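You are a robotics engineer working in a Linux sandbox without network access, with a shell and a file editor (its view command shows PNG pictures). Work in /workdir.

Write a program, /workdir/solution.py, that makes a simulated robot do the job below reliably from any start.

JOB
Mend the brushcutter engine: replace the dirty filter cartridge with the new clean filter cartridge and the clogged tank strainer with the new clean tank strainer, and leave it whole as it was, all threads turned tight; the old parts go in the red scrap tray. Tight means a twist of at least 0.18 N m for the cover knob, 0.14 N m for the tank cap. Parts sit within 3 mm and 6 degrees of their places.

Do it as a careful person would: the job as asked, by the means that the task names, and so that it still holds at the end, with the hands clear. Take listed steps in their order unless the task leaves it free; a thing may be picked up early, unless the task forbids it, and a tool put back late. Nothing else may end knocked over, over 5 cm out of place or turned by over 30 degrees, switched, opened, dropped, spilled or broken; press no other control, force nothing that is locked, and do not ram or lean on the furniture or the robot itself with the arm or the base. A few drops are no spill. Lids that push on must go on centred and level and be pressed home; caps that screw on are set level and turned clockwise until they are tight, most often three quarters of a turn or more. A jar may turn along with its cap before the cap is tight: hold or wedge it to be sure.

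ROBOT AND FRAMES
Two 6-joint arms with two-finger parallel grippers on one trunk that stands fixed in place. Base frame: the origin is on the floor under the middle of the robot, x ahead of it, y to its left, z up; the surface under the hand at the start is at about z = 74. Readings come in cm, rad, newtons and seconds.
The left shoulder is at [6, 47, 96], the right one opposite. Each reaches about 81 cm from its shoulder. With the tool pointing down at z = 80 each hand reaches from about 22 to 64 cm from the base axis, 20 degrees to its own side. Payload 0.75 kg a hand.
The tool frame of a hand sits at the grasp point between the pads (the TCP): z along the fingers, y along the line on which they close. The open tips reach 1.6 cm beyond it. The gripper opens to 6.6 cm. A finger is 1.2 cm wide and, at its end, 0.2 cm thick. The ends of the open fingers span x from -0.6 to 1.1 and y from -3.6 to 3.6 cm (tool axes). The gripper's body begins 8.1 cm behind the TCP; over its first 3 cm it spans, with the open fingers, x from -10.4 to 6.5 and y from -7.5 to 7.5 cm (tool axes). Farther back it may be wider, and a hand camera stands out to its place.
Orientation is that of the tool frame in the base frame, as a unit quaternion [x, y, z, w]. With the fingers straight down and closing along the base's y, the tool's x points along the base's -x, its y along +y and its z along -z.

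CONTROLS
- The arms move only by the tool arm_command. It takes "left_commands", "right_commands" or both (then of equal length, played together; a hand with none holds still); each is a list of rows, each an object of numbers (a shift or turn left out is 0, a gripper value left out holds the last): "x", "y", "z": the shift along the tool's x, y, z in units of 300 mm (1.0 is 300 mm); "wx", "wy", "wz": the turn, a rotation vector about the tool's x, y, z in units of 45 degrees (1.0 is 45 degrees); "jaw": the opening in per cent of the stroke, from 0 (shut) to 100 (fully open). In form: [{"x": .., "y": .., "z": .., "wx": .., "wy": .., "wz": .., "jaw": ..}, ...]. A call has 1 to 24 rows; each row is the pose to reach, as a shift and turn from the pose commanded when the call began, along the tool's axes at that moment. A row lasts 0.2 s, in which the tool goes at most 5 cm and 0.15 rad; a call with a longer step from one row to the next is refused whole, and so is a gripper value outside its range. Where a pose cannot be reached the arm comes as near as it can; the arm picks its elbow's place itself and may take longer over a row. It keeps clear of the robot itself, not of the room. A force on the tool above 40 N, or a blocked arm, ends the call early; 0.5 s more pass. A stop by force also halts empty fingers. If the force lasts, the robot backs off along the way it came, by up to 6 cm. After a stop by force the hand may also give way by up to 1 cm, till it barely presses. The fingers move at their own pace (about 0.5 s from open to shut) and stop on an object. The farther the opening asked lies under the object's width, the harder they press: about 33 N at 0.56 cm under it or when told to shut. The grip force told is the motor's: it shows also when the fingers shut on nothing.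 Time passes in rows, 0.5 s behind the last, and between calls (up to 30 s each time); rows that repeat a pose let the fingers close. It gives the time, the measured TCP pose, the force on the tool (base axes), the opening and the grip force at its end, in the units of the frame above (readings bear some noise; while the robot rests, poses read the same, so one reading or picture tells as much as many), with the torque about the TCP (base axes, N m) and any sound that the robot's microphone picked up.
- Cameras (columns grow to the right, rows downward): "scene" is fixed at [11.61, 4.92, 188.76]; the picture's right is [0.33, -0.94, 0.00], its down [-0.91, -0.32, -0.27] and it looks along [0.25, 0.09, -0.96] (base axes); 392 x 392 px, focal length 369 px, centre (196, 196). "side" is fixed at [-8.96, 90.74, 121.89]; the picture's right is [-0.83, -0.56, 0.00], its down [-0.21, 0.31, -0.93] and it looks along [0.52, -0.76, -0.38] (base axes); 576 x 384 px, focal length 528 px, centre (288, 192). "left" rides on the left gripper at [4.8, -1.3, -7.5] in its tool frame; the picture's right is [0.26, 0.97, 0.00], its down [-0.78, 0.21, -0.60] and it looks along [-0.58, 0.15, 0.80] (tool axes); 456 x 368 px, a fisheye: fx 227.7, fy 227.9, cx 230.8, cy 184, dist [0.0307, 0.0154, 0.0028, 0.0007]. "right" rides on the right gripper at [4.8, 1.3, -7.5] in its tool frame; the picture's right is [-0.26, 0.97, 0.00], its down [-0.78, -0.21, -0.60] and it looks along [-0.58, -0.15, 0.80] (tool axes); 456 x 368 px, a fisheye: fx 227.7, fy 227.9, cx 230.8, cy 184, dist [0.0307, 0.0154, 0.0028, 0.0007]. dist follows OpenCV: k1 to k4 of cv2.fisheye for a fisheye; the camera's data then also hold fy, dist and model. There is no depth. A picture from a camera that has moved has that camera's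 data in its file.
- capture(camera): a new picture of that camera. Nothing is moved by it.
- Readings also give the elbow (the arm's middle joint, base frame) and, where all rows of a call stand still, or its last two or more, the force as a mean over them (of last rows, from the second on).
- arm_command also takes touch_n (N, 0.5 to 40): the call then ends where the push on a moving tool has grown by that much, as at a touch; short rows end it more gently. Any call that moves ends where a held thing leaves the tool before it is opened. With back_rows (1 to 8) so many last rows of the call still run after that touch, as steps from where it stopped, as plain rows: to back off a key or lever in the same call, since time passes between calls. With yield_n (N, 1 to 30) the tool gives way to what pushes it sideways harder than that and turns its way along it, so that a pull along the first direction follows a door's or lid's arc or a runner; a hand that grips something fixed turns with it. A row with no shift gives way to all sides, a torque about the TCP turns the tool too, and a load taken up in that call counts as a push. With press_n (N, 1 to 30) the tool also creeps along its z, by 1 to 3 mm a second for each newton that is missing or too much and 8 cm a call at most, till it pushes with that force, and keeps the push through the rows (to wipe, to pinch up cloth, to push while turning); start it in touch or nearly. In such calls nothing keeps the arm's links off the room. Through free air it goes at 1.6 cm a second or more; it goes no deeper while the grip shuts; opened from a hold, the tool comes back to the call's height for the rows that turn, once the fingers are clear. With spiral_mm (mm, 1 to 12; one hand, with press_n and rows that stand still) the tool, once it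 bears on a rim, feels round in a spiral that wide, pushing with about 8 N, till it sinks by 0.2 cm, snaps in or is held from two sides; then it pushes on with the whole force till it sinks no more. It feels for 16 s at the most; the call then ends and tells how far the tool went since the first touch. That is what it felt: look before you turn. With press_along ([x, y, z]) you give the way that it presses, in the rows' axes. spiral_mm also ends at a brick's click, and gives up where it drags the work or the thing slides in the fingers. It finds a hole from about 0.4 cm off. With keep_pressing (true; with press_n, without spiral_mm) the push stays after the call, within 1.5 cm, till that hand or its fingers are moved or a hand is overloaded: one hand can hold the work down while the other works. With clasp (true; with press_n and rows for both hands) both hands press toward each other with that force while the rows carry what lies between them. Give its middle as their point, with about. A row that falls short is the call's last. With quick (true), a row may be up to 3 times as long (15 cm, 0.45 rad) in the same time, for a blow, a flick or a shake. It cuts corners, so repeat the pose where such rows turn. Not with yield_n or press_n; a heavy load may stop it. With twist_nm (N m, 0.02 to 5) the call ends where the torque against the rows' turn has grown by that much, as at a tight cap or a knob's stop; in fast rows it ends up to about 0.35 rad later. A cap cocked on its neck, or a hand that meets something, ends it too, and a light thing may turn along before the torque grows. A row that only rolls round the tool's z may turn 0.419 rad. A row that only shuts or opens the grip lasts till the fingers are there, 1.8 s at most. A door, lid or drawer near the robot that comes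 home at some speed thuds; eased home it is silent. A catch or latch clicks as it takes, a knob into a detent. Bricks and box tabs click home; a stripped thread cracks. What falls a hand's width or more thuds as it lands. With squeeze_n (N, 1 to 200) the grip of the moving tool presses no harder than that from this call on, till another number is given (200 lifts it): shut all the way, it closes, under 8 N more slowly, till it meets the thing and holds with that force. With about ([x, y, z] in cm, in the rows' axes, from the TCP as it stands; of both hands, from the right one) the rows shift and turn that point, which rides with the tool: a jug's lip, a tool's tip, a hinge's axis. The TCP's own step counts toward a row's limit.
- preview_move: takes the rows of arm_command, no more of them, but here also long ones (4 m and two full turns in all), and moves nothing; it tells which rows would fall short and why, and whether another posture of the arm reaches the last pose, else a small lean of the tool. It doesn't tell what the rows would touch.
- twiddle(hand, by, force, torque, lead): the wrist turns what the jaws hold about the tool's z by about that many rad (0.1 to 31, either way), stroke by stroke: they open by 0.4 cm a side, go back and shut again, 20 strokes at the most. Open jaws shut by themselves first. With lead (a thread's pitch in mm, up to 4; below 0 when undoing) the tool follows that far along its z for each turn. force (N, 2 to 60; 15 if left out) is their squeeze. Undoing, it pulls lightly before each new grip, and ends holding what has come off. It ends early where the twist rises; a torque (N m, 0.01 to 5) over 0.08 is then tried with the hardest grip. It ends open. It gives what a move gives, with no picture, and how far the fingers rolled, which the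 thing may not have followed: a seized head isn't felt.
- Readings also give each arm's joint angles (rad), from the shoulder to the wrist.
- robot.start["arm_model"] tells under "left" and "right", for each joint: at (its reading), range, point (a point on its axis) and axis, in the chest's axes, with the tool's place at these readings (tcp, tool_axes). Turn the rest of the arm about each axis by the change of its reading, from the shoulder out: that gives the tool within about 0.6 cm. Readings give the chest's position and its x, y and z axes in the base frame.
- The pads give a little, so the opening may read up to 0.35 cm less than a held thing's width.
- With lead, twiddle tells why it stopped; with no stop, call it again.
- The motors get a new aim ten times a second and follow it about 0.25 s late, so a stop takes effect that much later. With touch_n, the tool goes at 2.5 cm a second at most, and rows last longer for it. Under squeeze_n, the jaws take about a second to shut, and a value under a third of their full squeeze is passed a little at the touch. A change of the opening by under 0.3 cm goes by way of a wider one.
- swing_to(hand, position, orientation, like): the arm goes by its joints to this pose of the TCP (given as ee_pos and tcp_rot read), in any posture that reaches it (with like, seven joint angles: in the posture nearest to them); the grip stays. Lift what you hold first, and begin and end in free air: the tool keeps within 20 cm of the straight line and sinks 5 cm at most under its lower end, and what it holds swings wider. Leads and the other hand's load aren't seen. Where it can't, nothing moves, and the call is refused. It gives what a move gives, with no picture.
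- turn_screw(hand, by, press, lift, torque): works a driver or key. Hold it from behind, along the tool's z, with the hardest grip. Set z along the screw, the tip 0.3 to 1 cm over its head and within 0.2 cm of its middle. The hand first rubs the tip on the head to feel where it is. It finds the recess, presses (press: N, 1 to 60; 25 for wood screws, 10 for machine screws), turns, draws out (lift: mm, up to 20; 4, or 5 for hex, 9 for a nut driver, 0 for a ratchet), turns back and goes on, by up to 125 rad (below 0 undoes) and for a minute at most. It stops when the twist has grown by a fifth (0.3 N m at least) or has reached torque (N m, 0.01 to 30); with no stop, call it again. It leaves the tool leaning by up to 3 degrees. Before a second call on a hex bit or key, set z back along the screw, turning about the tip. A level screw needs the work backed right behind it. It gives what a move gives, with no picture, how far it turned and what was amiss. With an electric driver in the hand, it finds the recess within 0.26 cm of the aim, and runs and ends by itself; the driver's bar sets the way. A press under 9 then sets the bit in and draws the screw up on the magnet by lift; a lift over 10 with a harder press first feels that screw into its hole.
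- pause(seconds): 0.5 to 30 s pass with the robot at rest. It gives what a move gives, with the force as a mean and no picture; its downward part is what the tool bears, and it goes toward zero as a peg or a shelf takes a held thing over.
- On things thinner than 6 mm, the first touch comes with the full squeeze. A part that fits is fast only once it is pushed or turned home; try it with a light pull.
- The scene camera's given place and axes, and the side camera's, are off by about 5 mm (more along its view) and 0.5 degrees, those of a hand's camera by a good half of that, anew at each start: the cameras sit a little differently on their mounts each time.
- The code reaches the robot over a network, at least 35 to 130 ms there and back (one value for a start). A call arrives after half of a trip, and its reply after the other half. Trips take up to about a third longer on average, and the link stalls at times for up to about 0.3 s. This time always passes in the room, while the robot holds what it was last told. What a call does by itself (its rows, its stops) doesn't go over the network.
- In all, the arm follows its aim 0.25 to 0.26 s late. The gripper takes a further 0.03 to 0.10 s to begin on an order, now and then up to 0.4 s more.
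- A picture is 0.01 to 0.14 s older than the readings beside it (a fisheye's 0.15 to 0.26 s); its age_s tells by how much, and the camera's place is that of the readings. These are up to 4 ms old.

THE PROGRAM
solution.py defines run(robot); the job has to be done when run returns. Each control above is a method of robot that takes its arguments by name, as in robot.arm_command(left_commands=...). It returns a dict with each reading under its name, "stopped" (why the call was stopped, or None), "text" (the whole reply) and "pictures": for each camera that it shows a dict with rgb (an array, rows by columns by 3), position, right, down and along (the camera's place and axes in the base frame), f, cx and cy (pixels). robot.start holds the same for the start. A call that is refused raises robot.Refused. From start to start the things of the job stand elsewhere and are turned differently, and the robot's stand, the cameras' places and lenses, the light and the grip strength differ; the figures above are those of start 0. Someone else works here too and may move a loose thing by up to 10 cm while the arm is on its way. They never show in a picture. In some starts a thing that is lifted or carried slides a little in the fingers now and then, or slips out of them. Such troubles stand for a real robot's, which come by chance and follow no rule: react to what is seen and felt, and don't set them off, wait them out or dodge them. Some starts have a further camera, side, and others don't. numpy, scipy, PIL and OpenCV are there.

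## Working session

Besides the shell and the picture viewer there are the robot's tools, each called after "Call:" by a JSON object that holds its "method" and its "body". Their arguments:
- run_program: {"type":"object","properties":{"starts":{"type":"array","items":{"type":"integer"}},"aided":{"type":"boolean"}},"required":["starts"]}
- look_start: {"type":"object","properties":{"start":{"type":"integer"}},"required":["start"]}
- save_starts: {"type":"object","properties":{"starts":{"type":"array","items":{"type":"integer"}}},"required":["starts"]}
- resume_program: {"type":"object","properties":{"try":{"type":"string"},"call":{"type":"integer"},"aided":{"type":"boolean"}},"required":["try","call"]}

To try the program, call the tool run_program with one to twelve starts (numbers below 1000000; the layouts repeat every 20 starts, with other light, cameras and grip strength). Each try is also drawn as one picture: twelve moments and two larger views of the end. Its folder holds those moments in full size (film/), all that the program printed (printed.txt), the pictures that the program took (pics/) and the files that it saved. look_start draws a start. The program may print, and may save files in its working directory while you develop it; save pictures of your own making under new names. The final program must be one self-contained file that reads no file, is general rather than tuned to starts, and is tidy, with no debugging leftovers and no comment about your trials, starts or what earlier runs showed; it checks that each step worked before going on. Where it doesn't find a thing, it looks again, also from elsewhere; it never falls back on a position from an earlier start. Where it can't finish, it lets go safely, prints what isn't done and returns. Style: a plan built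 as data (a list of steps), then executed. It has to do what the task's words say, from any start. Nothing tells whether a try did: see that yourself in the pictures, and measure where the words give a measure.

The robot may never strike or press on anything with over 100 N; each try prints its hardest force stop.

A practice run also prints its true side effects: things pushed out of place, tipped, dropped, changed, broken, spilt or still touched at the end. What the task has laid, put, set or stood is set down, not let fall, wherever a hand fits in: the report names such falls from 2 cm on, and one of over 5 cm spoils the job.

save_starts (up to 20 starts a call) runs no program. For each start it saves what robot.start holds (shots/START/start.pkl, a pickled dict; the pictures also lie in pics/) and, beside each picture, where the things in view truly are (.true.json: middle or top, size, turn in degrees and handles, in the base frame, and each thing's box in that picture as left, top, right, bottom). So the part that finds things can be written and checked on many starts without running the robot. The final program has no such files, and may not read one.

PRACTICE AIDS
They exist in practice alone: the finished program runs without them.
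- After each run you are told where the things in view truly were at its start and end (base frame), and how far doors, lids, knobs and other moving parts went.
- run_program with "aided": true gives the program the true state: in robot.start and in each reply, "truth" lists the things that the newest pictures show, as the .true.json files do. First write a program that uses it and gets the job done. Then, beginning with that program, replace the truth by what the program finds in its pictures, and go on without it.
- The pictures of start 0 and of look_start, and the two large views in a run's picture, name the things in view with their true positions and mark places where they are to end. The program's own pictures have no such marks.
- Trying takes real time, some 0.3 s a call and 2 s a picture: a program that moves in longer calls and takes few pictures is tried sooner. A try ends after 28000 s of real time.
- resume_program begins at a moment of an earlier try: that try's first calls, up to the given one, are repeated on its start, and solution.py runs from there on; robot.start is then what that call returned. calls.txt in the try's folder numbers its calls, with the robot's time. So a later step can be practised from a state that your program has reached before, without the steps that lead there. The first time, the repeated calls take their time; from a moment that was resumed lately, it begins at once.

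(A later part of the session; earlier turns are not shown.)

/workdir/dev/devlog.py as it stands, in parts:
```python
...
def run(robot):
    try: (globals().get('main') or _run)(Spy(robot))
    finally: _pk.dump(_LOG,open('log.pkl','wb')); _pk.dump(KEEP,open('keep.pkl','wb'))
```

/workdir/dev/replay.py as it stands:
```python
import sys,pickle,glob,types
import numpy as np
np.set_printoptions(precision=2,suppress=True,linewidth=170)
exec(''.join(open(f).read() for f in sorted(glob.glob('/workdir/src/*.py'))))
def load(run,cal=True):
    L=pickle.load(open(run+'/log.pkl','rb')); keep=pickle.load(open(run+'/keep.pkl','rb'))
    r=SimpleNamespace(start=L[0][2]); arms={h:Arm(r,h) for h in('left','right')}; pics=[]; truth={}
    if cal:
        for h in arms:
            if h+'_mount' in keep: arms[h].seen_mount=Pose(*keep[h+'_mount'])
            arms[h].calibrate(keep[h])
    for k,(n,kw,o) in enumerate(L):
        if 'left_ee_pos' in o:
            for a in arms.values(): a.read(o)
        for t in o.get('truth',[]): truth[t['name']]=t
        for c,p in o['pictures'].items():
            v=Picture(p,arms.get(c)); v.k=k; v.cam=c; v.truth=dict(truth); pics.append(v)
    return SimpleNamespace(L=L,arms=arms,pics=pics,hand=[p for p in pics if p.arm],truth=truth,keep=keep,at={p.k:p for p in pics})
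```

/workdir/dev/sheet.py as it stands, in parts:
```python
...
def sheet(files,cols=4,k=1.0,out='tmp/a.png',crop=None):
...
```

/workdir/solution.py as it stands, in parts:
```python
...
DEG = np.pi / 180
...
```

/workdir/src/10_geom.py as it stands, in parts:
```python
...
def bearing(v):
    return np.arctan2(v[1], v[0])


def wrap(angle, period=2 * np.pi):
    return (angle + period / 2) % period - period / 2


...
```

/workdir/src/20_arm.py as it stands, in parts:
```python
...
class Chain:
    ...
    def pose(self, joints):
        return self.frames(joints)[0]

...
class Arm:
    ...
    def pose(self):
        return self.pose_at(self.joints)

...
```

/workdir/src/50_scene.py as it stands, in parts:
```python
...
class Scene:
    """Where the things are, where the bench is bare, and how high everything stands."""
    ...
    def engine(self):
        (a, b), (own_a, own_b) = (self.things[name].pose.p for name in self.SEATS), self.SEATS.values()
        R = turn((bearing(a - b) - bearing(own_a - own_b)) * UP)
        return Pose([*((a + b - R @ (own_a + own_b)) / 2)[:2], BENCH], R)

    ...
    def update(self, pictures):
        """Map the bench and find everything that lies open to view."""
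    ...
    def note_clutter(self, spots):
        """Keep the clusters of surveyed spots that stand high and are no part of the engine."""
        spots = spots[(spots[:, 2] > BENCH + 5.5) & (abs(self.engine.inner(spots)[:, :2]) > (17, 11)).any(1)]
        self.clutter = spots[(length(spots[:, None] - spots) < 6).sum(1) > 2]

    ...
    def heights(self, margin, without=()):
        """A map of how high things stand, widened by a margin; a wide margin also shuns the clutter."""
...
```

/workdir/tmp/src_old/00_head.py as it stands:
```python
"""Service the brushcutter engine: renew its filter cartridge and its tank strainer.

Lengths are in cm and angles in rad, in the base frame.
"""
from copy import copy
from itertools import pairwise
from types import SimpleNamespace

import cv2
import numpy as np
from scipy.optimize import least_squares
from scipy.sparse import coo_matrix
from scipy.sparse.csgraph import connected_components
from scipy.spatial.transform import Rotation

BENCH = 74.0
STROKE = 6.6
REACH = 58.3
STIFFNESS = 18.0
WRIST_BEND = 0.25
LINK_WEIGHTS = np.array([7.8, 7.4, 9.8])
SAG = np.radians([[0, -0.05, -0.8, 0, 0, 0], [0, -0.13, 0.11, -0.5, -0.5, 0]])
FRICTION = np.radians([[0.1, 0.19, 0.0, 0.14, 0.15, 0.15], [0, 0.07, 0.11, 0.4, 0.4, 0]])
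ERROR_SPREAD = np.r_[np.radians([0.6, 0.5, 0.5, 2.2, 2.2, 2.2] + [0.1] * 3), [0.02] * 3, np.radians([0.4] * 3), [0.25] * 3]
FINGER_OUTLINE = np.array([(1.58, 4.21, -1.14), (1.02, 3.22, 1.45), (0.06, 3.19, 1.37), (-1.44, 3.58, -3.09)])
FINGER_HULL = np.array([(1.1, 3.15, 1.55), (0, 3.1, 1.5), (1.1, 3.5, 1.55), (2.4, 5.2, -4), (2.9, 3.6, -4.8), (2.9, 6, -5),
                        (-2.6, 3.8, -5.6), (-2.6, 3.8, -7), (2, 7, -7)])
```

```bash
            guess = picture.tool * hold.pose.turned([0, swing * DEG, 0], PINCH) * Pose(-slide * UP)
            best = max(filter(None, [best, *hold.part.sightings(picture, guess, 1, tilt=0.1)]), key=lambda pose: pose.score, default=None)
            if best and best.score > 0.55:
                break
        if best:
            x, _, z = best.R[:, 2] @ picture.tool.R
            hold.top = picture.tool.inner(best.p)
            if abs(np.arctan2(-x, -z) - hold.lean) > 4 * DEG:
                hold.lean = np.arctan2(-x, -z)
            hold.top = picture.tool.inner(fit(picture, hold.part.shape, self.righted(best, picture.tool * hold.pose), (1, 1, 0.5, 0.003, 0.003, 1)).p)

    @staticmethod
    def righted(pose, like):
        return pose.turned(np.cross(pose.R[:, 2], like.R[:, 2]), pose.p)

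    def look_past_load(self, arm, near, points):
        """Take a picture from the pose close to the given one at which the held part hides least of the points."""
        trial, ground = self.look(arm), self.scene.heights(2)

        def merit(pose):
            trial.pose = pose * arm.mount
            return trial.colours(points)[1].mean() - 0.02 * length(pose.p - near.p) - (not arm.reaches(pose))

        side = near.R[:, 1]
        shifts = [across * side + ahead * np.cross(side, UP) + up * UP
                  for across, ahead, up in product((0, -5, 5, -9, 9), (0, 3, -3), (0, 4, 10))]
        self.travel(arm, max((self.over(arm, ground, near.shifted(shift)) for shift in shifts), key=merit))
        return self.look(arm)

    # ---- taking and putting

    def reach_for(self, part, grip, swivel):
        """Bring the open fingers round the part, by a look from close by."""
        arm = grip.arm
        for _ in range(3):
            before = part.pose.p
            self.travel(arm, part.grasp(arm, before, grip.lean, swivel) * BACKED_OFF)
            self.locate(part, self.look(arm))
            if length(part.pose.p - before) < 0.7:
                break
        goal = part.grasp(arm, part.pose.p, grip.lean, swivel)
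        arm.approach(goal, -goal.R[:, 2], 0.2)

    def pinch(self, arm, part, force=SQUEEZE):
        arm.jaws(0, force)
        if abs(arm.opening - part.width) > 0.28:
            raise Failed(f"the fingers missed the {part.name}")

    def let_go(self, arm, part):
        """Open, back off and see where the part stands."""
        arm.jaws(STROKE)
        arm.move(arm.pose * BACKED_OFF, step=1)
        self.locate(part, self.look(arm))

    def take(self, part, grip):
        arm, seated = grip.arm, part.place == ON_ENGINE
        self.reach_for(part, grip, grip.swivel - grip.swing)
        self.pinch(arm, part)
        top = arm.pose.inner(part.pose.p) * (1, 0, 1)
        if seated and part.thread:
            self.unscrew(part, grip)
        elif not arm.lift(1):
            raise Failed(f"the {part.name} is stuck")
        self.hold, part.place = Hold(arm, part, grip.lean, top), IN_HAND
        free = BENCH + part.level + part.rise + 1.2 if seated else part.pose.p[2] + 2
        arm.move(arm.pose.raised(max(free - arm.pose.outer(top)[2], 0.5)), step=0.8)

    def inspect(self, site, grip):
        """Look at the site again just before the part goes there."""
        arm, part, scene = grip.arm, site.part, self.scene
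        near = self.hold.tool_at(site.top, grip.swivel).raised(site.rise + 2)
        if site.place == ON_BENCH:
            patch = site.top + np.vstack([circle(r, -part.height) for r in np.arange(0.5, part.shape.radius + 1, 0.5)])
            colours, seen = self.look_past_load(arm, near, patch).colours(patch)
            if (seen & ~scene.wood.fits(colours)).mean() > 0.2:
                raise Failed(f"the spot for the {part.name} isn't free")
            return
        base = scene.tray if site.place == IN_TRAY else scene.stack(part.seat)[-1]
        before = base.pose.p
        self.locate(base, self.look_past_load(arm, near, base.pose.outer(base.shape.points)))
        site.top = site.top + (base.pose.p - before) * (1, 1, 0)

    def put(self, site, grip):
        arm, part, hold = grip.arm, site.part, self.hold
        self.inspect(site, grip)
        self.travel(arm, hold.tool_at(site.top, grip.swivel).raised(site.rise + 1.8))
        self.look(arm)
        goal = hold.tool_at(site.top, grip.swivel)
        proud = site.thread.pitch * site.thread.length / TURN if site.thread else 0
        if site.place == ON_ENGINE:
            arm.approach(goal.raised(part.mouth + 0.6), 1.2 * UP, 0.12)
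        else:
            arm.approach(goal.raised(0.6), UP, 0.5)
        self.set_down(arm, goal.p[2] + proud, (0.15, 0.3, 0.45) if site.place == ON_ENGINE else ())
        self.hold, part.place, part.pose = None, site.place, Pose(site.top + proud * UP)
        if site.thread:
            site.thread.undone = site.thread.length
        self.let_go(arm, part)
        if site.place == ON_ENGINE and (abs(part.pose.p - site.top - proud * UP) > (0.4, 0.4, 0.45)).any():
            raise Failed(f"the {part.name} doesn't sit right")

    def set_down(self, arm, level, rubs):
        """Lower the load till it rests; where it is held up above the level, rub it round to find the way in."""
        for radius in (*rubs, None):
            arm.lower(arm.pose.p[2] - level + 1.2)
            if arm.pose.p[2] < level + 0.45:
                return
            if radius:
                arm.rub(radius)
        raise Failed(f"the {self.hold.part.name} doesn't go down")

    def bring(self, part, place):
        """Carry the part to a place, handing it over by way of the bench where need be."""
        if part.place == LOST:
            raise Failed(f"the {part.name} is lost")
        for _ in range(4):
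            takes = [Grip(self.hold.arm, self.hold.lean, 0, 0, 0)] if self.hold else self.router.takes(part)
            leg = self.router.first_leg(part, place, takes)
            if not self.hold:
                self.take(part, leg.take)
            self.put(leg.site, leg.put)
            if part.place == place:
                return
        raise Failed(f"the {part.name} isn't {place}")

    # ---- threads

    def helix(self, arm, part, angle, step):
        """Poses that turn the pinched part along its thread, anticlockwise."""
        start = arm.pose
        axis = start.outer(start.inner(part.pose.p) * (1, 0, 1))
        angles = np.linspace(0, angle, int(abs(angle) / step) + 2)[1:]
        return [start.turned(a * UP, axis).raised(part.thread.pitch * a / TURN) for a in angles]

    def stroke(self, arm, part, angle, **options):
        before = arm.swivel(arm.pose)
        try:
            arm.guide(self.helix(arm, part, angle, 0.13), **options)
        finally:
            part.thread.undone = min(part.thread.undone + arm.swivel(arm.pose) - before, part.thread.length)

    def regrip(self, part, grip, swivel, force=SQUEEZE):
        """Let go, swing round the part to the swivel, look at it and pinch it again."""
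        arm, thread = grip.arm, part.thread
        arm.jaws(STROKE)
        part.pose = Pose(self.scene.seated(part) + max(thread.undone, 0) / TURN * thread.pitch * UP)
        now = arm.swivel(arm.pose)
        swivels = np.linspace(now, swivel, int(abs(swivel - now) / 0.28) + 2)[1:]
        arm.move(*(part.grasp(arm, part.pose.p, grip.lean, s) for s in swivels), swing=0.33, rest=2)
        self.locate(part, self.look(arm))
        goal = part.grasp(arm, part.pose.p, grip.lean, swivel)
        if length(goal.p - arm.pose.p) > 0.3:
            arm.approach(goal, -goal.R[:, 2], 0.2)
        self.pinch(arm, part, force)

    def unscrew(self, part, grip):
        """Undo the pinched part stroke by stroke, till a light pull lifts it."""
        arm, thread = grip.arm, part.thread
        for _ in range(int((thread.length + 1.5 * TURN) / (2 * grip.swing)) + 1):
            self.stroke(arm, part, 2 * grip.swing)
            if thread.undone >= thread.length:
                if arm.lift(0.8):
                    return
                arm.guide([arm.pose.raised(-0.4)])
            self.regrip(part, grip, grip.swivel - grip.swing)
        raise Failed(f"the {part.name} doesn't come off")

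    def wrench(self, part, grip):
        """Turn on by small steps with the full grip; tells whether the twist got well beyond tight."""
        arm, swing = grip.arm, min(grip.swing, 35 * DEG)
        self.regrip(part, grip, grip.swivel + swing, FULL_SQUEEZE)
        arm.guide([arm.pose])
        for pose in self.helix(arm, part, -2 * swing, 3.5 * DEG):
            arm.follow([pose], onward=True)
            if arm.twist_about(part.pose.p) > 2.5 * part.thread.tight:
                return True
        return False

    # ---- the plan's verbs

    def take_off(self, part):
        if part.place != ON_BENCH:
            self.bring(part, ON_BENCH)

    def scrap(self, part):
        if part.place != IN_TRAY:
            self.bring(part, IN_TRAY)

    def fit(self, part):
        self.bring(part, ON_ENGINE)

    def tighten(self, part):
        grip = min(self.router.takes(part), key=lambda grip: grip.cost, default=None)
        if grip is None:
            raise Failed(f"no hand can turn the {part.name}")
        arm, thread = grip.arm, part.thread
        self.reach_for(part, grip, grip.swivel + grip.swing)
        self.pinch(arm, part)
        while thread.undone > -1.5 * TURN:
            if thread.undone > thread.length - TURN / 2:
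                arm.lower(1)
            try:
                self.stroke(arm, part, -2 * grip.swing, twist_nm=0.15)
            except Resisted:
                if self.wrench(part, grip):
                    thread.undone = 0
                    break
            self.regrip(part, grip, grip.swivel + grip.swing)
        part.pose = Pose(self.scene.seated(part))
        self.let_go(arm, part)
        if thread.undone or part.pose.p[2] > BENCH + part.level + 0.35:
            thread.undone = thread.length
            self.fit(part)
            raise Failed(f"the {part.name} didn't run down its thread")

    # ---- running the plan

    def recover(self):
        """After a failure: keep a part that is still held, let go of anything else, and rise clear of the work."""
        self.scene.known = False
        for arm in self.arms:
            if self.holding(arm):
                arm.jaws(0)
                if arm.opening < self.hold.part.width - 0.6:
                    self.hold.part.place, self.hold = LOST, None
            if not self.holding(arm):
                arm.jaws(STROKE)
            arm.guide([arm.pose])
            safe = self.over(arm, self.scene.heights(2), arm.pose)
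            if safe.p[2] > arm.pose.p[2] + 0.5:
                arm.move(safe, step=1.5)

    def perform(self, verb, name):
        """Do a step of the plan; returns why it could not be done, or None."""
        trouble = None
        for attempt in range(ATTEMPTS):
            try:
                if trouble:
                    self.recover()
                if not self.scene.known:
                    self.survey(attempt)
                getattr(self, verb.replace(" ", "_"))(self.scene.things[name])
                return None
            except (Failed, self.robot.Refused) as failure:
                trouble = failure
                print(f"{verb} {name}: {failure}")
        return trouble

    def finish(self, tidy):
        """Leave the hands empty and clear of the work."""
        for attempt in range(3):
            try:
                if attempt or not tidy:
                    self.recover()
                if self.hold:
                    self.survey(attempt)
                    self.bring(self.hold.part, ON_BENCH)
                for arm in self.arms:
                    self.rest(arm)
                return
            except (Failed, self.robot.Refused) as failure:
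                print(f"clearing the hands: {failure}")


def run(robot):
    job, steps = Job(robot), list(PLAN)
    while steps and job.perform(*steps[0]) is None:
        steps.pop(0)
    job.finish(tidy=not steps)
    print("Not done: " + "; ".join(map(" ".join, steps)) if steps else "Done: both parts are renewed and the engine is closed.")
E
tail -c 50 src/30_calib.py | od -c | tail -3; cat src/*.py > tmp/all.py; python -m pyflakes tmp/all.py 2>&1 | head; wc -l tmp/all.py
```

```text
0000040   a   x   i   s   2   =   2   )   .   m   a   x   (   )   )  \n
0000060  \n  \n
0000062
python3.13: No module named pyflakes
1403 tmp/all.py
```

```bash
cd /workdir && wc -l src/*.py && cat > dev/evalscene.py <<'E'
import sys,time; sys.path.insert(0,'dev')
from replay import *
from multiprocessing import Pool
cv2.setNumThreads(1)
TN={'cover knob':'cover knob','tank cap':'tank cap','clean cartridge':'clean filter cartridge','clean strainer':'clean tank strainer','scrap tray':'red scrap tray'}
def job(run):
    r=load(run); ps=[p for p in r.hand if 0<p.k<=r.keep['nsurvey']]; s=Scene(); t=time.process_time(); out=[run[5:]]
    try: s.update(ps); s.note_clutter(r.keep['spots'])
    except Failed as e: out.append(str(e)); return ' '.join(out),None
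    out.append('%.0fs %d'%(time.process_time()-t,len(s.clutter)))
    for n,m in TN.items():
        tr=ps[-1].truth[m]; c=np.array(tr['centre'],float); c[2]=tr['foot_top_z'][1]; out.append(np.array2string(s.things[n].pose.p-c,precision=1))
    out.append('%.0f %.1f'%(wrap(bearing(s.tray.pose.R[:,0])/DEG-tr['yaw'],180),bearing(s.engine.R[:,0])/DEG-ps[-1].truth['brushcutter engine']['yaw']))
    h=s.heights(2); im=np.dstack([s.bare*120,np.clip((s.heights(.5)-73.5)*13,0,255),np.clip((h-74)*10,0,255)]).astype(np.uint8)
    return ' '.join(out),im[50:190][::-1,::-1].copy()
if __name__=='__main__':
    from sheet import sheet
    O=Pool(2).map(job,sys.argv[1:]); print('\n'.join(o[0] for o in O)); sheet([o[1] for o in O if o[1] is not None],4,1.5)
E
python dev/evalscene.py runs/009_start{0,1,2,3,6,9} runs/006_start{4,7,8,12,17}
```

```text
   64 src/00_head.py
  140 src/10_geom.py
  234 src/20_arm.py
  119 src/30_calib.py
  121 src/40_vision.py
  199 src/50_scene.py
  132 src/60_route.py
  394 src/70_job.py
 1403 total
009_start0 15s 49 [-0.7  0.3 -0.1] [-0.6  0.2 -0. ] [-0.6  0.3  0. ] [-0.6  0.1  0.1] [-0.3 -0.1 -0.8] -0 0.1
009_start1 15s 29 [ 0.1 -0.1 -0.1] [ 0.1  0.1 -0.1] [0.2 0.2 0. ] [ 0.1  0.1 -0.1] [ 0.4 -0.3 -0.8] -0 -0.5
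009_start2 13s 54 [-0.1 -0.1  0. ] [-0.1  0.1  0.1] [-0.   0.1  0.1] [-0.   0.   0.2] [-0.1 -0.2 -0.4] -0 -0.6
009_start3 12s 53 [ 0. -0. -0.] [ 0.1  0.1 -0.1] [ 0.2  0.1 -0.1] [0.1 0.1 0.2] [ 0.1 -0.2 -0.6] -0 -0.3
009_start6 16s 26 [-0.5  0.6 -0.1] [-0.5  0.4 -0.2] [-0.6  0.4 -0. ] [-0.6  0.4  0.3] [-0.2  0.3 -0.6] -0 0.2
009_start9 13s 44 [ 0.  -0.2 -0. ] [ 0.4 -0.2 -0.1] [ 0.5 -0.3 -0.1] [ 0.4 -0.1  0.2] [-0.2 -0.4 -0.7] -0 -0.8
006_start4 16s 45 [ 0.2  0.4 -0.1] [ 0.1  0.4 -0. ] [0.1 0.3 0.1] [0.  0.3 0.2] [ 0.6 -0.  -0.7] 0 0.1
006_start7 15s 72 [ 0.2  0.  -0.2] [ 0.2 -0.  -0.1] [ 0.2 -0.1  0.1] [ 0.1 -0.1  0.2] [ 0.4 -0.3 -0.5] -0 -0.5
006_start8 12s 37 [ 0.4 -0.3 -0.1] [ 0.1 -0.1  0.1] [ 0.2 -0.1 -0.1] [ 0.2 -0.   0.1] [ 0.7 -0.4 -0.9] 0 -0.5
006_start12 13s 44 [-0.5  0.5 -0. ] [-0.6  0.6  0. ] [-0.9  0.6 -0.1] [-0.9  0.7  0.2] [-0.1  0.4 -0.7] 0 0.7
006_start17 16s 32 [-0.2 -0.1  0. ] [-0.1  0.  -0.2] [-0.   0.  -0.1] [-0.  -0.  -0.1] [-0.  -0.2 -0.7] -0 -0.3
```

View /workdir/tmp/a.png

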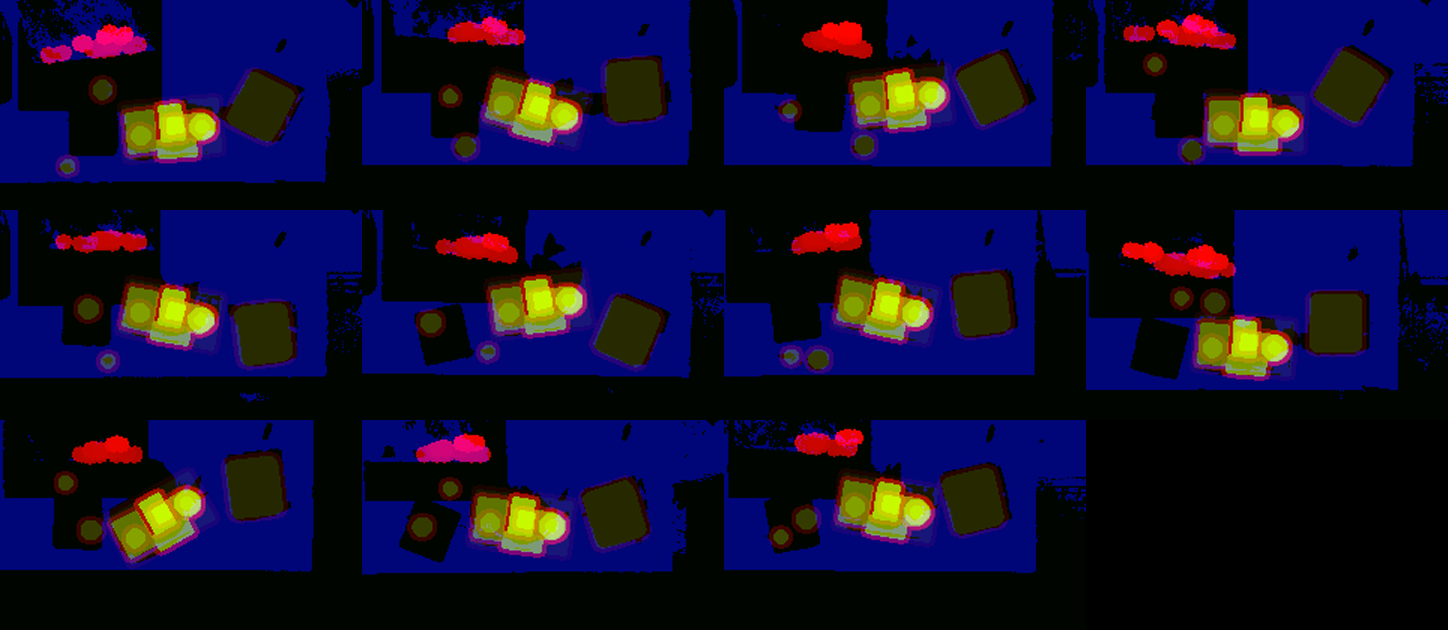

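```bash
cd /workdir && ls && wc -l src/*.py && cat src/00_head.py src/10_geom.py src/20_arm.py
```

```text
dev
pics
runs
shots
solution.py
src
start0
tmp
   64 src/00_head.py
  140 src/10_geom.py
  234 src/20_arm.py
  119 src/30_calib.py
  121 src/40_vision.py
  199 src/50_scene.py
  132 src/60_route.py
  394 src/70_job.py
 1403 total
"""Service the brushcutter engine: renew its filter cartridge and its tank strainer.

The hand cameras first survey the bench, which calibrates both arms, finds the things and maps the free space.
Then the steps of PLAN are run; each is checked by sight and by force, and tried again if it did not work.
Lengths are in cm and angles in rad, in the base frame.
"""
from copy import copy
from dataclasses import dataclass, field
from itertools import islice, pairwise, product
from types import SimpleNamespace

import cv2
import numpy as np
from scipy import ndimage
from scipy.sparse import coo_matrix
from scipy.sparse.csgraph import connected_components
from scipy.spatial.transform import Rotation

PLAN = [
    ("take off", "cover knob"),
    ("take off", "filter cover"),
    ("scrap", "dirty cartridge"),
    ("fit", "clean cartridge"),
    ("fit", "filter cover"),
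    ("fit", "cover knob"),
    ("tighten", "cover knob"),
    ("take off", "tank cap"),
    ("scrap", "clogged strainer"),
    ("fit", "clean strainer"),
    ("fit", "tank cap"),
    ("tighten", "tank cap"),
]
ATTEMPTS = 6

DEG, TURN = np.pi / 180, 2 * np.pi
UP = np.array([0.0, 0.0, 1.0])
BENCH = 74.0
ON_ENGINE, ON_BENCH, IN_TRAY, IN_HAND, LOST = "on the engine", "on the bench", "in the scrap tray", "in the hand", "lost"

# The arms: reach from shoulder to wrist, least bend of the wrist, and the joints' give (constant, and per N m of load).
REACH, EASY_REACH, WRIST_BEND = 58.3, 57.2, 0.25
LINK_WEIGHTS = np.array([7.8, 7.4, 9.8])
SAG = np.radians([[0, -0.05, -0.8, 0, 0, 0], [0, -0.13, 0.11, -0.5, -0.5, 0]])
FRICTION = np.radians([[0.1, 0.19, 0.0, 0.14, 0.15, 0.15], [0, 0.07, 0.11, 0.4, 0.4, 0]])
ERROR_SPREAD = np.r_[np.radians([0.6, 0.5, 0.5, 2.2, 2.2, 2.2] + [0.1] * 3), [0.02] * 3, np.radians([0.4] * 3), [0.25] * 3]

# The gripper, in its tool frame, and the forces (N) that it works with.
STROKE = 6.6
FINGERS_DOWN = np.diag([-1.0, 1.0, -1.0])
PINCH = np.array([0.5, 0, 0.9])
FINGER_OUTLINE = np.array([(1.58, 4.21, -1.14), (1.02, 3.22, 1.45), (0.06, 3.19, 1.37), (-1.44, 3.58, -3.09)])
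FINGER_HULL = np.array([(1.1, 3.15, 1.55), (0, 3.1, 1.5), (1.1, 3.5, 1.55), (2.4, 5.2, -4), (2.9, 3.6, -4.8), (2.9, 6, -5),
                        (-2.6, 3.8, -5.6), (-2.6, 3.8, -7), (2, 7, -7)])
SQUEEZE, FULL_SQUEEZE, TOUCH_PUSH, FAST_PULL = 25, 200, 4, 8


class Failed(Exception):
    """A step did not work."""


class Resisted(Failed):
    """A turn of the tool was ended by the torque against it."""


# ---------------------------------------------------------------- geometry

def turn(vector):
    return Rotation.from_rotvec(vector).as_matrix()


def turn_vector(matrix):
    return Rotation.from_matrix(matrix).as_rotvec()


def orthonormal(matrix):
    u, _, v = np.linalg.svd(np.array(matrix, float))
    return u @ v


def length(v):
    return np.linalg.norm(v, axis=-1)


def unit(v):
    return v / length(v)[..., None]


def skew(v):
    return np.cross(np.eye(3), v[..., None, :])


def bearing(v):
    return np.arctan2(v[1], v[0])


def wrap(angle, period=2 * np.pi):
    return (angle + period / 2) % period - period / 2


def circle(radius, level=0.0, count=24):
    angles = np.linspace(0, 2 * np.pi, count, endpoint=False)
    return np.c_[radius * np.cos(angles), radius * np.sin(angles), np.full(count, level)]


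def lattice(*ranges, step):
    """Points at most a step apart that fill a box, given by its ranges in x, y and z."""
    axes = [np.linspace(low, high, int(np.ceil((high - low) / step)) + 1) for low, high in ranges]
    return np.stack(np.meshgrid(*axes, indexing="ij"), -1).reshape(-1, 3)


class Pose:
    """A place p and axes R (columns) in an outer frame."""

    def __init__(self, p=(0, 0, 0), R=np.eye(3)):
        self.p, self.R = np.array(p, float), np.array(R, float)

    def __mul__(self, other):
        return Pose(self.p + self.R @ other.p, self.R @ other.R)

    def inverse(self):
        return Pose(-self.p @ self.R, self.R.T)

    def outer(self, points):
        return np.asarray(points, float) @ self.R.T + self.p

    def inner(self, points):
        return (np.asarray(points, float) - self.p) @ self.R

    def shifted(self, by):
        return Pose(self.p + by, self.R)

    def raised(self, by):
        return self.shifted(by * UP)

    def turned(self, vector, about):
        R = turn(vector)
        return Pose(about + R @ (self.p - about), R @ self.R)

    def toward(self, other, share):
        return Pose(self.p + share * (other.p - self.p), turn(share * turn_vector(other.R @ self.R.T)) @ self.R)

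    def error_to(self, other):
        return np.r_[other.p - self.p, turn_vector(other.R @ self.R.T)]

    @property
    def tilt(self):
        return np.arccos(np.clip(self.R[2, 2], -1, 1))


class Picture:
    """An image with its lens and the pose of its camera."""

    def __init__(self, data, arm=None):
        self.rgb = np.ascontiguousarray(data["rgb"], np.uint8)
        self.colour = self.rgb.astype(np.float32)
        self.focal = np.array([data["f"], data.get("fy", data["f"])], float)
        self.middle = np.array([data["cx"], data["cy"]], float) - 0.5
        self.fisheye = np.r_[np.array(data["dist"])[::-1], 1.0] if data.get("model") == "fisheye" else None
        self.told = Pose(data["position"], orthonormal([data["right"], data["down"], data["along"]]).T)
        self.pose, self.arm = self.told, arm
        self.clear = np.zeros(self.rgb.shape[:2], np.float32)
        self.clear[2:-2, 2:-2] = 1
        if arm:
            self.joints, self.opening = arm.joints, arm.opening
            self.place()

    def place(self):
        """Set the camera where the arm's calibration puts it, and mask the fingers."""
        self.tool = self.arm.pose_at(self.joints)
        self.pose = self.tool * self.arm.mount
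        rows, columns = np.indices(self.clear.shape)
        self.clear[2:-2, 2:-2] = (np.hypot(columns - self.middle[0], rows - self.middle[1]) < 1.08 * self.focal[0])[2:-2, 2:-2]
        finger = FINGER_HULL - (0, (STROKE - self.opening) / 2, 0)
        for sign in (-1, 1):
            self.hide(self.tool.outer(finger * (1, sign, 1)))

    def hide(self, points):
        """Mask what lies behind the hull of the points."""
        cv2.fillConvexPoly(self.clear, cv2.convexHull(self.pixels(points).round().astype(np.int32)), 0)

    def lens(self, points):
        """Pixels of points given in the camera's frame."""
        if self.fisheye is None:
            return points[..., :2] / np.maximum(points[..., 2:], 1e-3) * self.focal + self.middle
        off_axis = length(points[..., :2]) + 1e-12
        angle = np.arctan2(off_axis, points[..., 2])
        stretch = angle * np.polyval(self.fisheye, angle ** 2) / off_axis
        return points[..., :2] * stretch[..., None] * self.focal + self.middle

    def pixels(self, points):
        return self.lens(self.pose.inner(points))

    def sample(self, image, pixels):
        grid = np.clip(pixels, -9, 9999).astype(np.float32)
        if grid.ndim == 2:
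            return self.sample(image, grid[None])[0]
        return cv2.remap(image, grid[..., 0], grid[..., 1], cv2.INTER_LINEAR)

    def colours(self, points):
        """The colours at the points, and which of the points are in view."""
        pixels = self.pixels(points)
        return self.sample(self.colour, pixels), self.sample(self.clear, pixels) > 0.99


# ---------------------------------------------------------------- arms

class Chain:
    """The nominal kinematics of an arm's six moving joints."""

    MOVING = [0, 1, 3, 4, 5, 6]

    def __init__(self, model, chest):
        self.at = np.array(model["at"])[self.MOVING]
        self.range = np.array(model["range"])[self.MOVING]
        self.points = chest.outer(model["point"])[self.MOVING]
        self.axes = unit(np.array(model["axis"])[self.MOVING] @ chest.R.T)
        self.tool = chest * Pose(model["tcp"], orthonormal(model["tool_axes"]).T)

    def frames(self, joints):
        """The tool's pose, and a point on and the direction of each joint's axis."""
        moved, points, axes = Pose(), [], []
        for point, axis, R in zip(self.points, self.axes, turn(self.axes * (joints - self.at)[:, None])):
            points.append(moved.outer(point))
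            axes.append(moved.R @ axis)
            moved = moved * Pose(point - R @ point, R)
        return moved * self.tool, np.array(points), np.array(axes)

    def pose(self, joints):
        return self.frames(joints)[0]

    def jacobian(self, joints):
        pose, points, axes = self.frames(joints)
        return pose, np.vstack([np.cross(axes, pose.p - points).T, axes.T])

    def solve(self, goal, joints):
        joints = np.array(joints, float)
        for _ in range(40):
            pose, J = self.jacobian(joints)
            error = pose.error_to(goal)
            if abs(error).max() < 1e-5:
                break
            step = np.linalg.solve(J.T @ J + 1e-5 * np.eye(6), J.T @ error)
            joints += step / max(1.0, abs(step).max() / 0.3)
        return joints

    def slack(self, joints):
        """How far a command must lead each joint: for its sag, and either way for its friction."""
        pose, points, axes = self.frames(joints)
        centres = np.array([points[1:3].mean(0), (points[2] + points[4]) / 2, points[4] + 9 * pose.R[:, 2]])
        moments = np.cross(centres[None] - points[:, None], -np.outer(LINK_WEIGHTS, UP) / 100)
        load = np.array([moments[j, first:].sum(0) @ axes[j] for j, first in enumerate((0, 0, 1, 2, 2, 2))])
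        return SAG[0] + SAG[1] * load, FRICTION[0] + FRICTION[1] * abs(load)


class Arm:
    """One arm: its calibration, its readings and moves that allow for sag and friction."""

    def __init__(self, robot, side):
        self.robot, self.side, start = robot, side, robot.start
        self.chain = Chain(start["arm_model"][side], Pose(start["chest position"], orthonormal(start["chest axes"]).T))
        self.shoulder = self.chain.points[1]
        self.hand_length = length(self.chain.tool.p - self.chain.points[4])
        self.told_mount = self.chain.tool.inverse() * Picture(start["pictures"][side]).told
        self.seen_mount = self.told_mount
        self.calibrate(np.zeros(len(ERROR_SPREAD)))
        self.read(start)
        self.play = np.zeros(6)
        self.command, self.meant = self.command_for(self.joints), self.joints

    def calibrate(self, errors):
        """Errors: six joint offsets, the camera's turn and shift, the arm base's turn and shift."""
        self.errors = errors
        self.mount = Pose(errors[9:12], turn(errors[6:9])) * self.seen_mount
        self.base = Pose().turned(errors[12:15], self.shoulder).shifted(errors[15:18])

    def camera_jacobian(self, joints):
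        """The camera's turn and shift for a change in each of the errors."""
        tool, points, axes = self.chain.frames(joints + self.errors[:6])
        eye, none, one = tool.outer(self.mount.p), np.zeros((3, 3)), np.eye(3)
        return np.block([[axes.T, tool.R, none, one, none],
                         [np.cross(axes, eye - points).T, skew(tool.p - eye) @ tool.R, tool.R, skew(self.shoulder - eye), one]])

    def pose_at(self, joints):
        return self.base * self.chain.pose(joints + self.errors[:6])

    @property
    def pose(self):
        return self.pose_at(self.joints)

    def joints_for(self, pose, near):
        return self.chain.solve(self.base.inverse() * pose, near + self.errors[:6]) - self.errors[:6]

    def stretch(self, pose):
        """The distance from the shoulder to the wrist."""
        return length(pose.p - self.hand_length * pose.R[:, 2] - self.base.outer(self.shoulder))

    def aimed(self, point, lean=0.0, swivel=0.0):
        """Tool axes that point down, lean away from the shoulder and are then swivelled about the vertical."""
        return turn((bearing(point - self.shoulder) + swivel) * UP) @ turn([0, -lean, 0]) @ FINGERS_DOWN

    def swivel(self, pose):
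        return wrap(bearing(pose.R[:, 1]) - np.pi / 2 - bearing(pose.p - self.shoulder))

    def in_reach(self, pose):
        """The pose, leant away from the shoulder as far as it takes to be reached with ease."""
        across = unit(np.cross(pose.p - self.shoulder, UP))
        leant = [pose.turned(angle * DEG * across, pose.p) for angle in range(0, 50, 2)]
        return next((pose for pose in leant if self.stretch(pose) < EASY_REACH), leant[-1])

    def reaches(self, *path):
        """Whether the arm takes the poses with its wrist bent, well inside its reach and its joints' ranges."""
        if max(map(self.stretch, path)) > REACH:
            return False
        hand = self.chain.axes[0, 2]
        joints = np.array([hand * bearing(path[0].p - self.shoulder), 0.5, 1.4, 0, 1.2, -hand * self.swivel(path[0])])
        for pose in path:
            joints = self.joints_for(pose, joints)
            if joints[4] < WRIST_BEND or ((self.chain.range - joints[:, None]) * (-1, 1)).min() < 0.08:
                return False
        return True

    def read(self, reply):
        def value(name):
            return np.array(reply[f"{self.side}_{name}"], float)

        joints = value("joint angles")[Chain.MOVING]
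        pose, J = self.chain.jacobian(joints)
        self.joints = joints + J[:3].T @ np.linalg.solve(J[:3] @ J[:3].T + 100 * np.eye(3), value("ee_pos") - pose.p)
        self.opening, self.grip_force = float(value("grip_width")), float(value("finger_force"))
        self.force, self.torque = value("contact_force"), value("torque")

    def steady(self):
        """Wait till the arm has stopped creeping."""
        for _ in range(4):
            before = self.pose.p
            self.read(self.robot.pause(seconds=0.6))
            if length(self.pose.p - before) < 0.025:
                return

    def look(self):
        self.steady()
        return Picture(self.robot.capture(camera=self.side)["pictures"][self.side], self)

    def command_for(self, joints):
        sag, friction = self.chain.slack(joints)
        return self.chain.pose(joints + sag + friction * self.play)

    def send(self, commands, jaw=None, **options):
        """Play commanded poses as one call."""
        rows = []
        for command in commands:
            step = self.command.inverse() * command
            values = np.r_[step.p / 30, turn_vector(step.R) / (np.pi / 4)]
            rows.append(dict(zip(("x", "y", "z", "wx", "wy", "wz"), values.tolist())))
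            if jaw is not None:
                rows[-1]["jaw"] = float(np.clip(100 * jaw / STROKE, 0, 100))
        reply = self.robot.arm_command(**{self.side + "_commands": rows}, **options)
        self.read(reply)
        self.command = self.chain.pose(self.joints) if reply["stopped"] else commands[-1]
        if reply["stopped"]:
            raise (Resisted if "torque" in reply["stopped"] else Failed)(reply["stopped"])

    def follow(self, path, onward=False, rest=0, **options):
        """Lead the tool through poses, one to a row; onward: from where the last path was meant to end."""
        joints, last, commands = self.meant if onward else self.joints, self.command, []
        limit = np.array([4.8, 0.145]) * (3 if options.get("quick") else 1)
        for pose in path:
            before, joints = joints, self.joints_for(pose, joints)
            self.play = np.clip(self.play + (joints - before) / (0.08 * DEG), -1, 1)
            command = self.command_for(joints)
            parts = int(max(length(last.error_to(command).reshape(2, 3)) / limit)) + 1
            commands += [last.toward(command, (k + 1) / parts) for k in range(parts)]
            last = command
        self.meant = joints
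        commands += [last] * rest
        for chunk in np.array_split(np.array(commands), -(-len(commands) // 24)):
            self.send(list(chunk), **options)

    def line(self, start, *goals, step=3.5, swing=0.12):
        """Poses on the straight lines from the start through the goals."""
        path = []
        for start, goal in pairwise((start, *goals)):
            spin = UP * np.diff([bearing(pose.p - self.shoulder) + self.swivel(pose) for pose in (start, goal)])
            unspun = goal.turned(-spin, goal.p)
            shift, tip = length(start.error_to(unspun).reshape(2, 3))
            parts = int(max(shift / step, np.hypot(tip, spin[2]) / swing)) + 1
            for share in np.arange(1, parts + 1) / parts:
                pose = start.toward(unspun, share)
                path.append(pose.turned(share * spin, pose.p))
        return path

    def move(self, *goals, step=3.5, swing=0.12, rest=1):
        """Move through free air, and learn from the result where the command stands."""
        self.follow(self.line(self.pose, *goals, step=step, swing=swing), rest=rest, quick=swing > 0.14)
        expected = self.command_for(self.joints)
        self.command = Pose(self.command.toward(expected, 0.7).p, self.command.toward(expected, 0.3).R)

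    def approach(self, goal, back, within):
        """Come to the goal in stages from one side, so that the joints' friction always acts the same way."""
        for _ in range(3):
            for share in (1, 0.4, 0):
                self.move(goal.shifted(share * back), step=1, rest=2)
            if length((goal.p - self.pose.p) * (1, 1, 0.5)) < within:
                return

    def guide(self, path, **options):
        """Follow a path that begins where the tool is, with the load that it bears now."""
        self.command = self.command_for(self.joints)
        self.follow(path, **options)

    def lift(self, by):
        """Pull straight up; tells whether the tool came freely."""
        self.guide(self.line(self.pose, self.pose.raised(by), step=0.5), rest=1)
        return self.force[2] > -FAST_PULL

    def lower(self, most):
        """Go straight down till the tool bears on something; tells whether it does."""
        start, touch = self.pose, np.clip(self.force[2], 1.5, 3.5) + TOUCH_PUSH
        self.command, self.meant = self.command_for(self.joints), self.joints
        for depth in np.arange(0.35, most + 0.35, 0.35):
            self.follow([start.raised(-depth)], onward=True)
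            if self.force[2] > touch:
                return True
        return False

    def rub(self, radius):
        """Go once round a small level circle, bearing down as before."""
        angles = np.linspace(0, 2 * np.pi, 14)
        self.guide([self.pose.shifted([radius * np.cos(a), radius * np.sin(a), -0.04 * a]) for a in angles])

    def jaws(self, opening, force=SQUEEZE):
        self.send([self.command], jaw=opening, squeeze_n=force)

    def twist_about(self, point):
        """The torque on the tool (N m) about the vertical through the point, anticlockwise."""
        return self.torque[2] + np.cross(self.pose.p - point, self.force)[2] / 100
```

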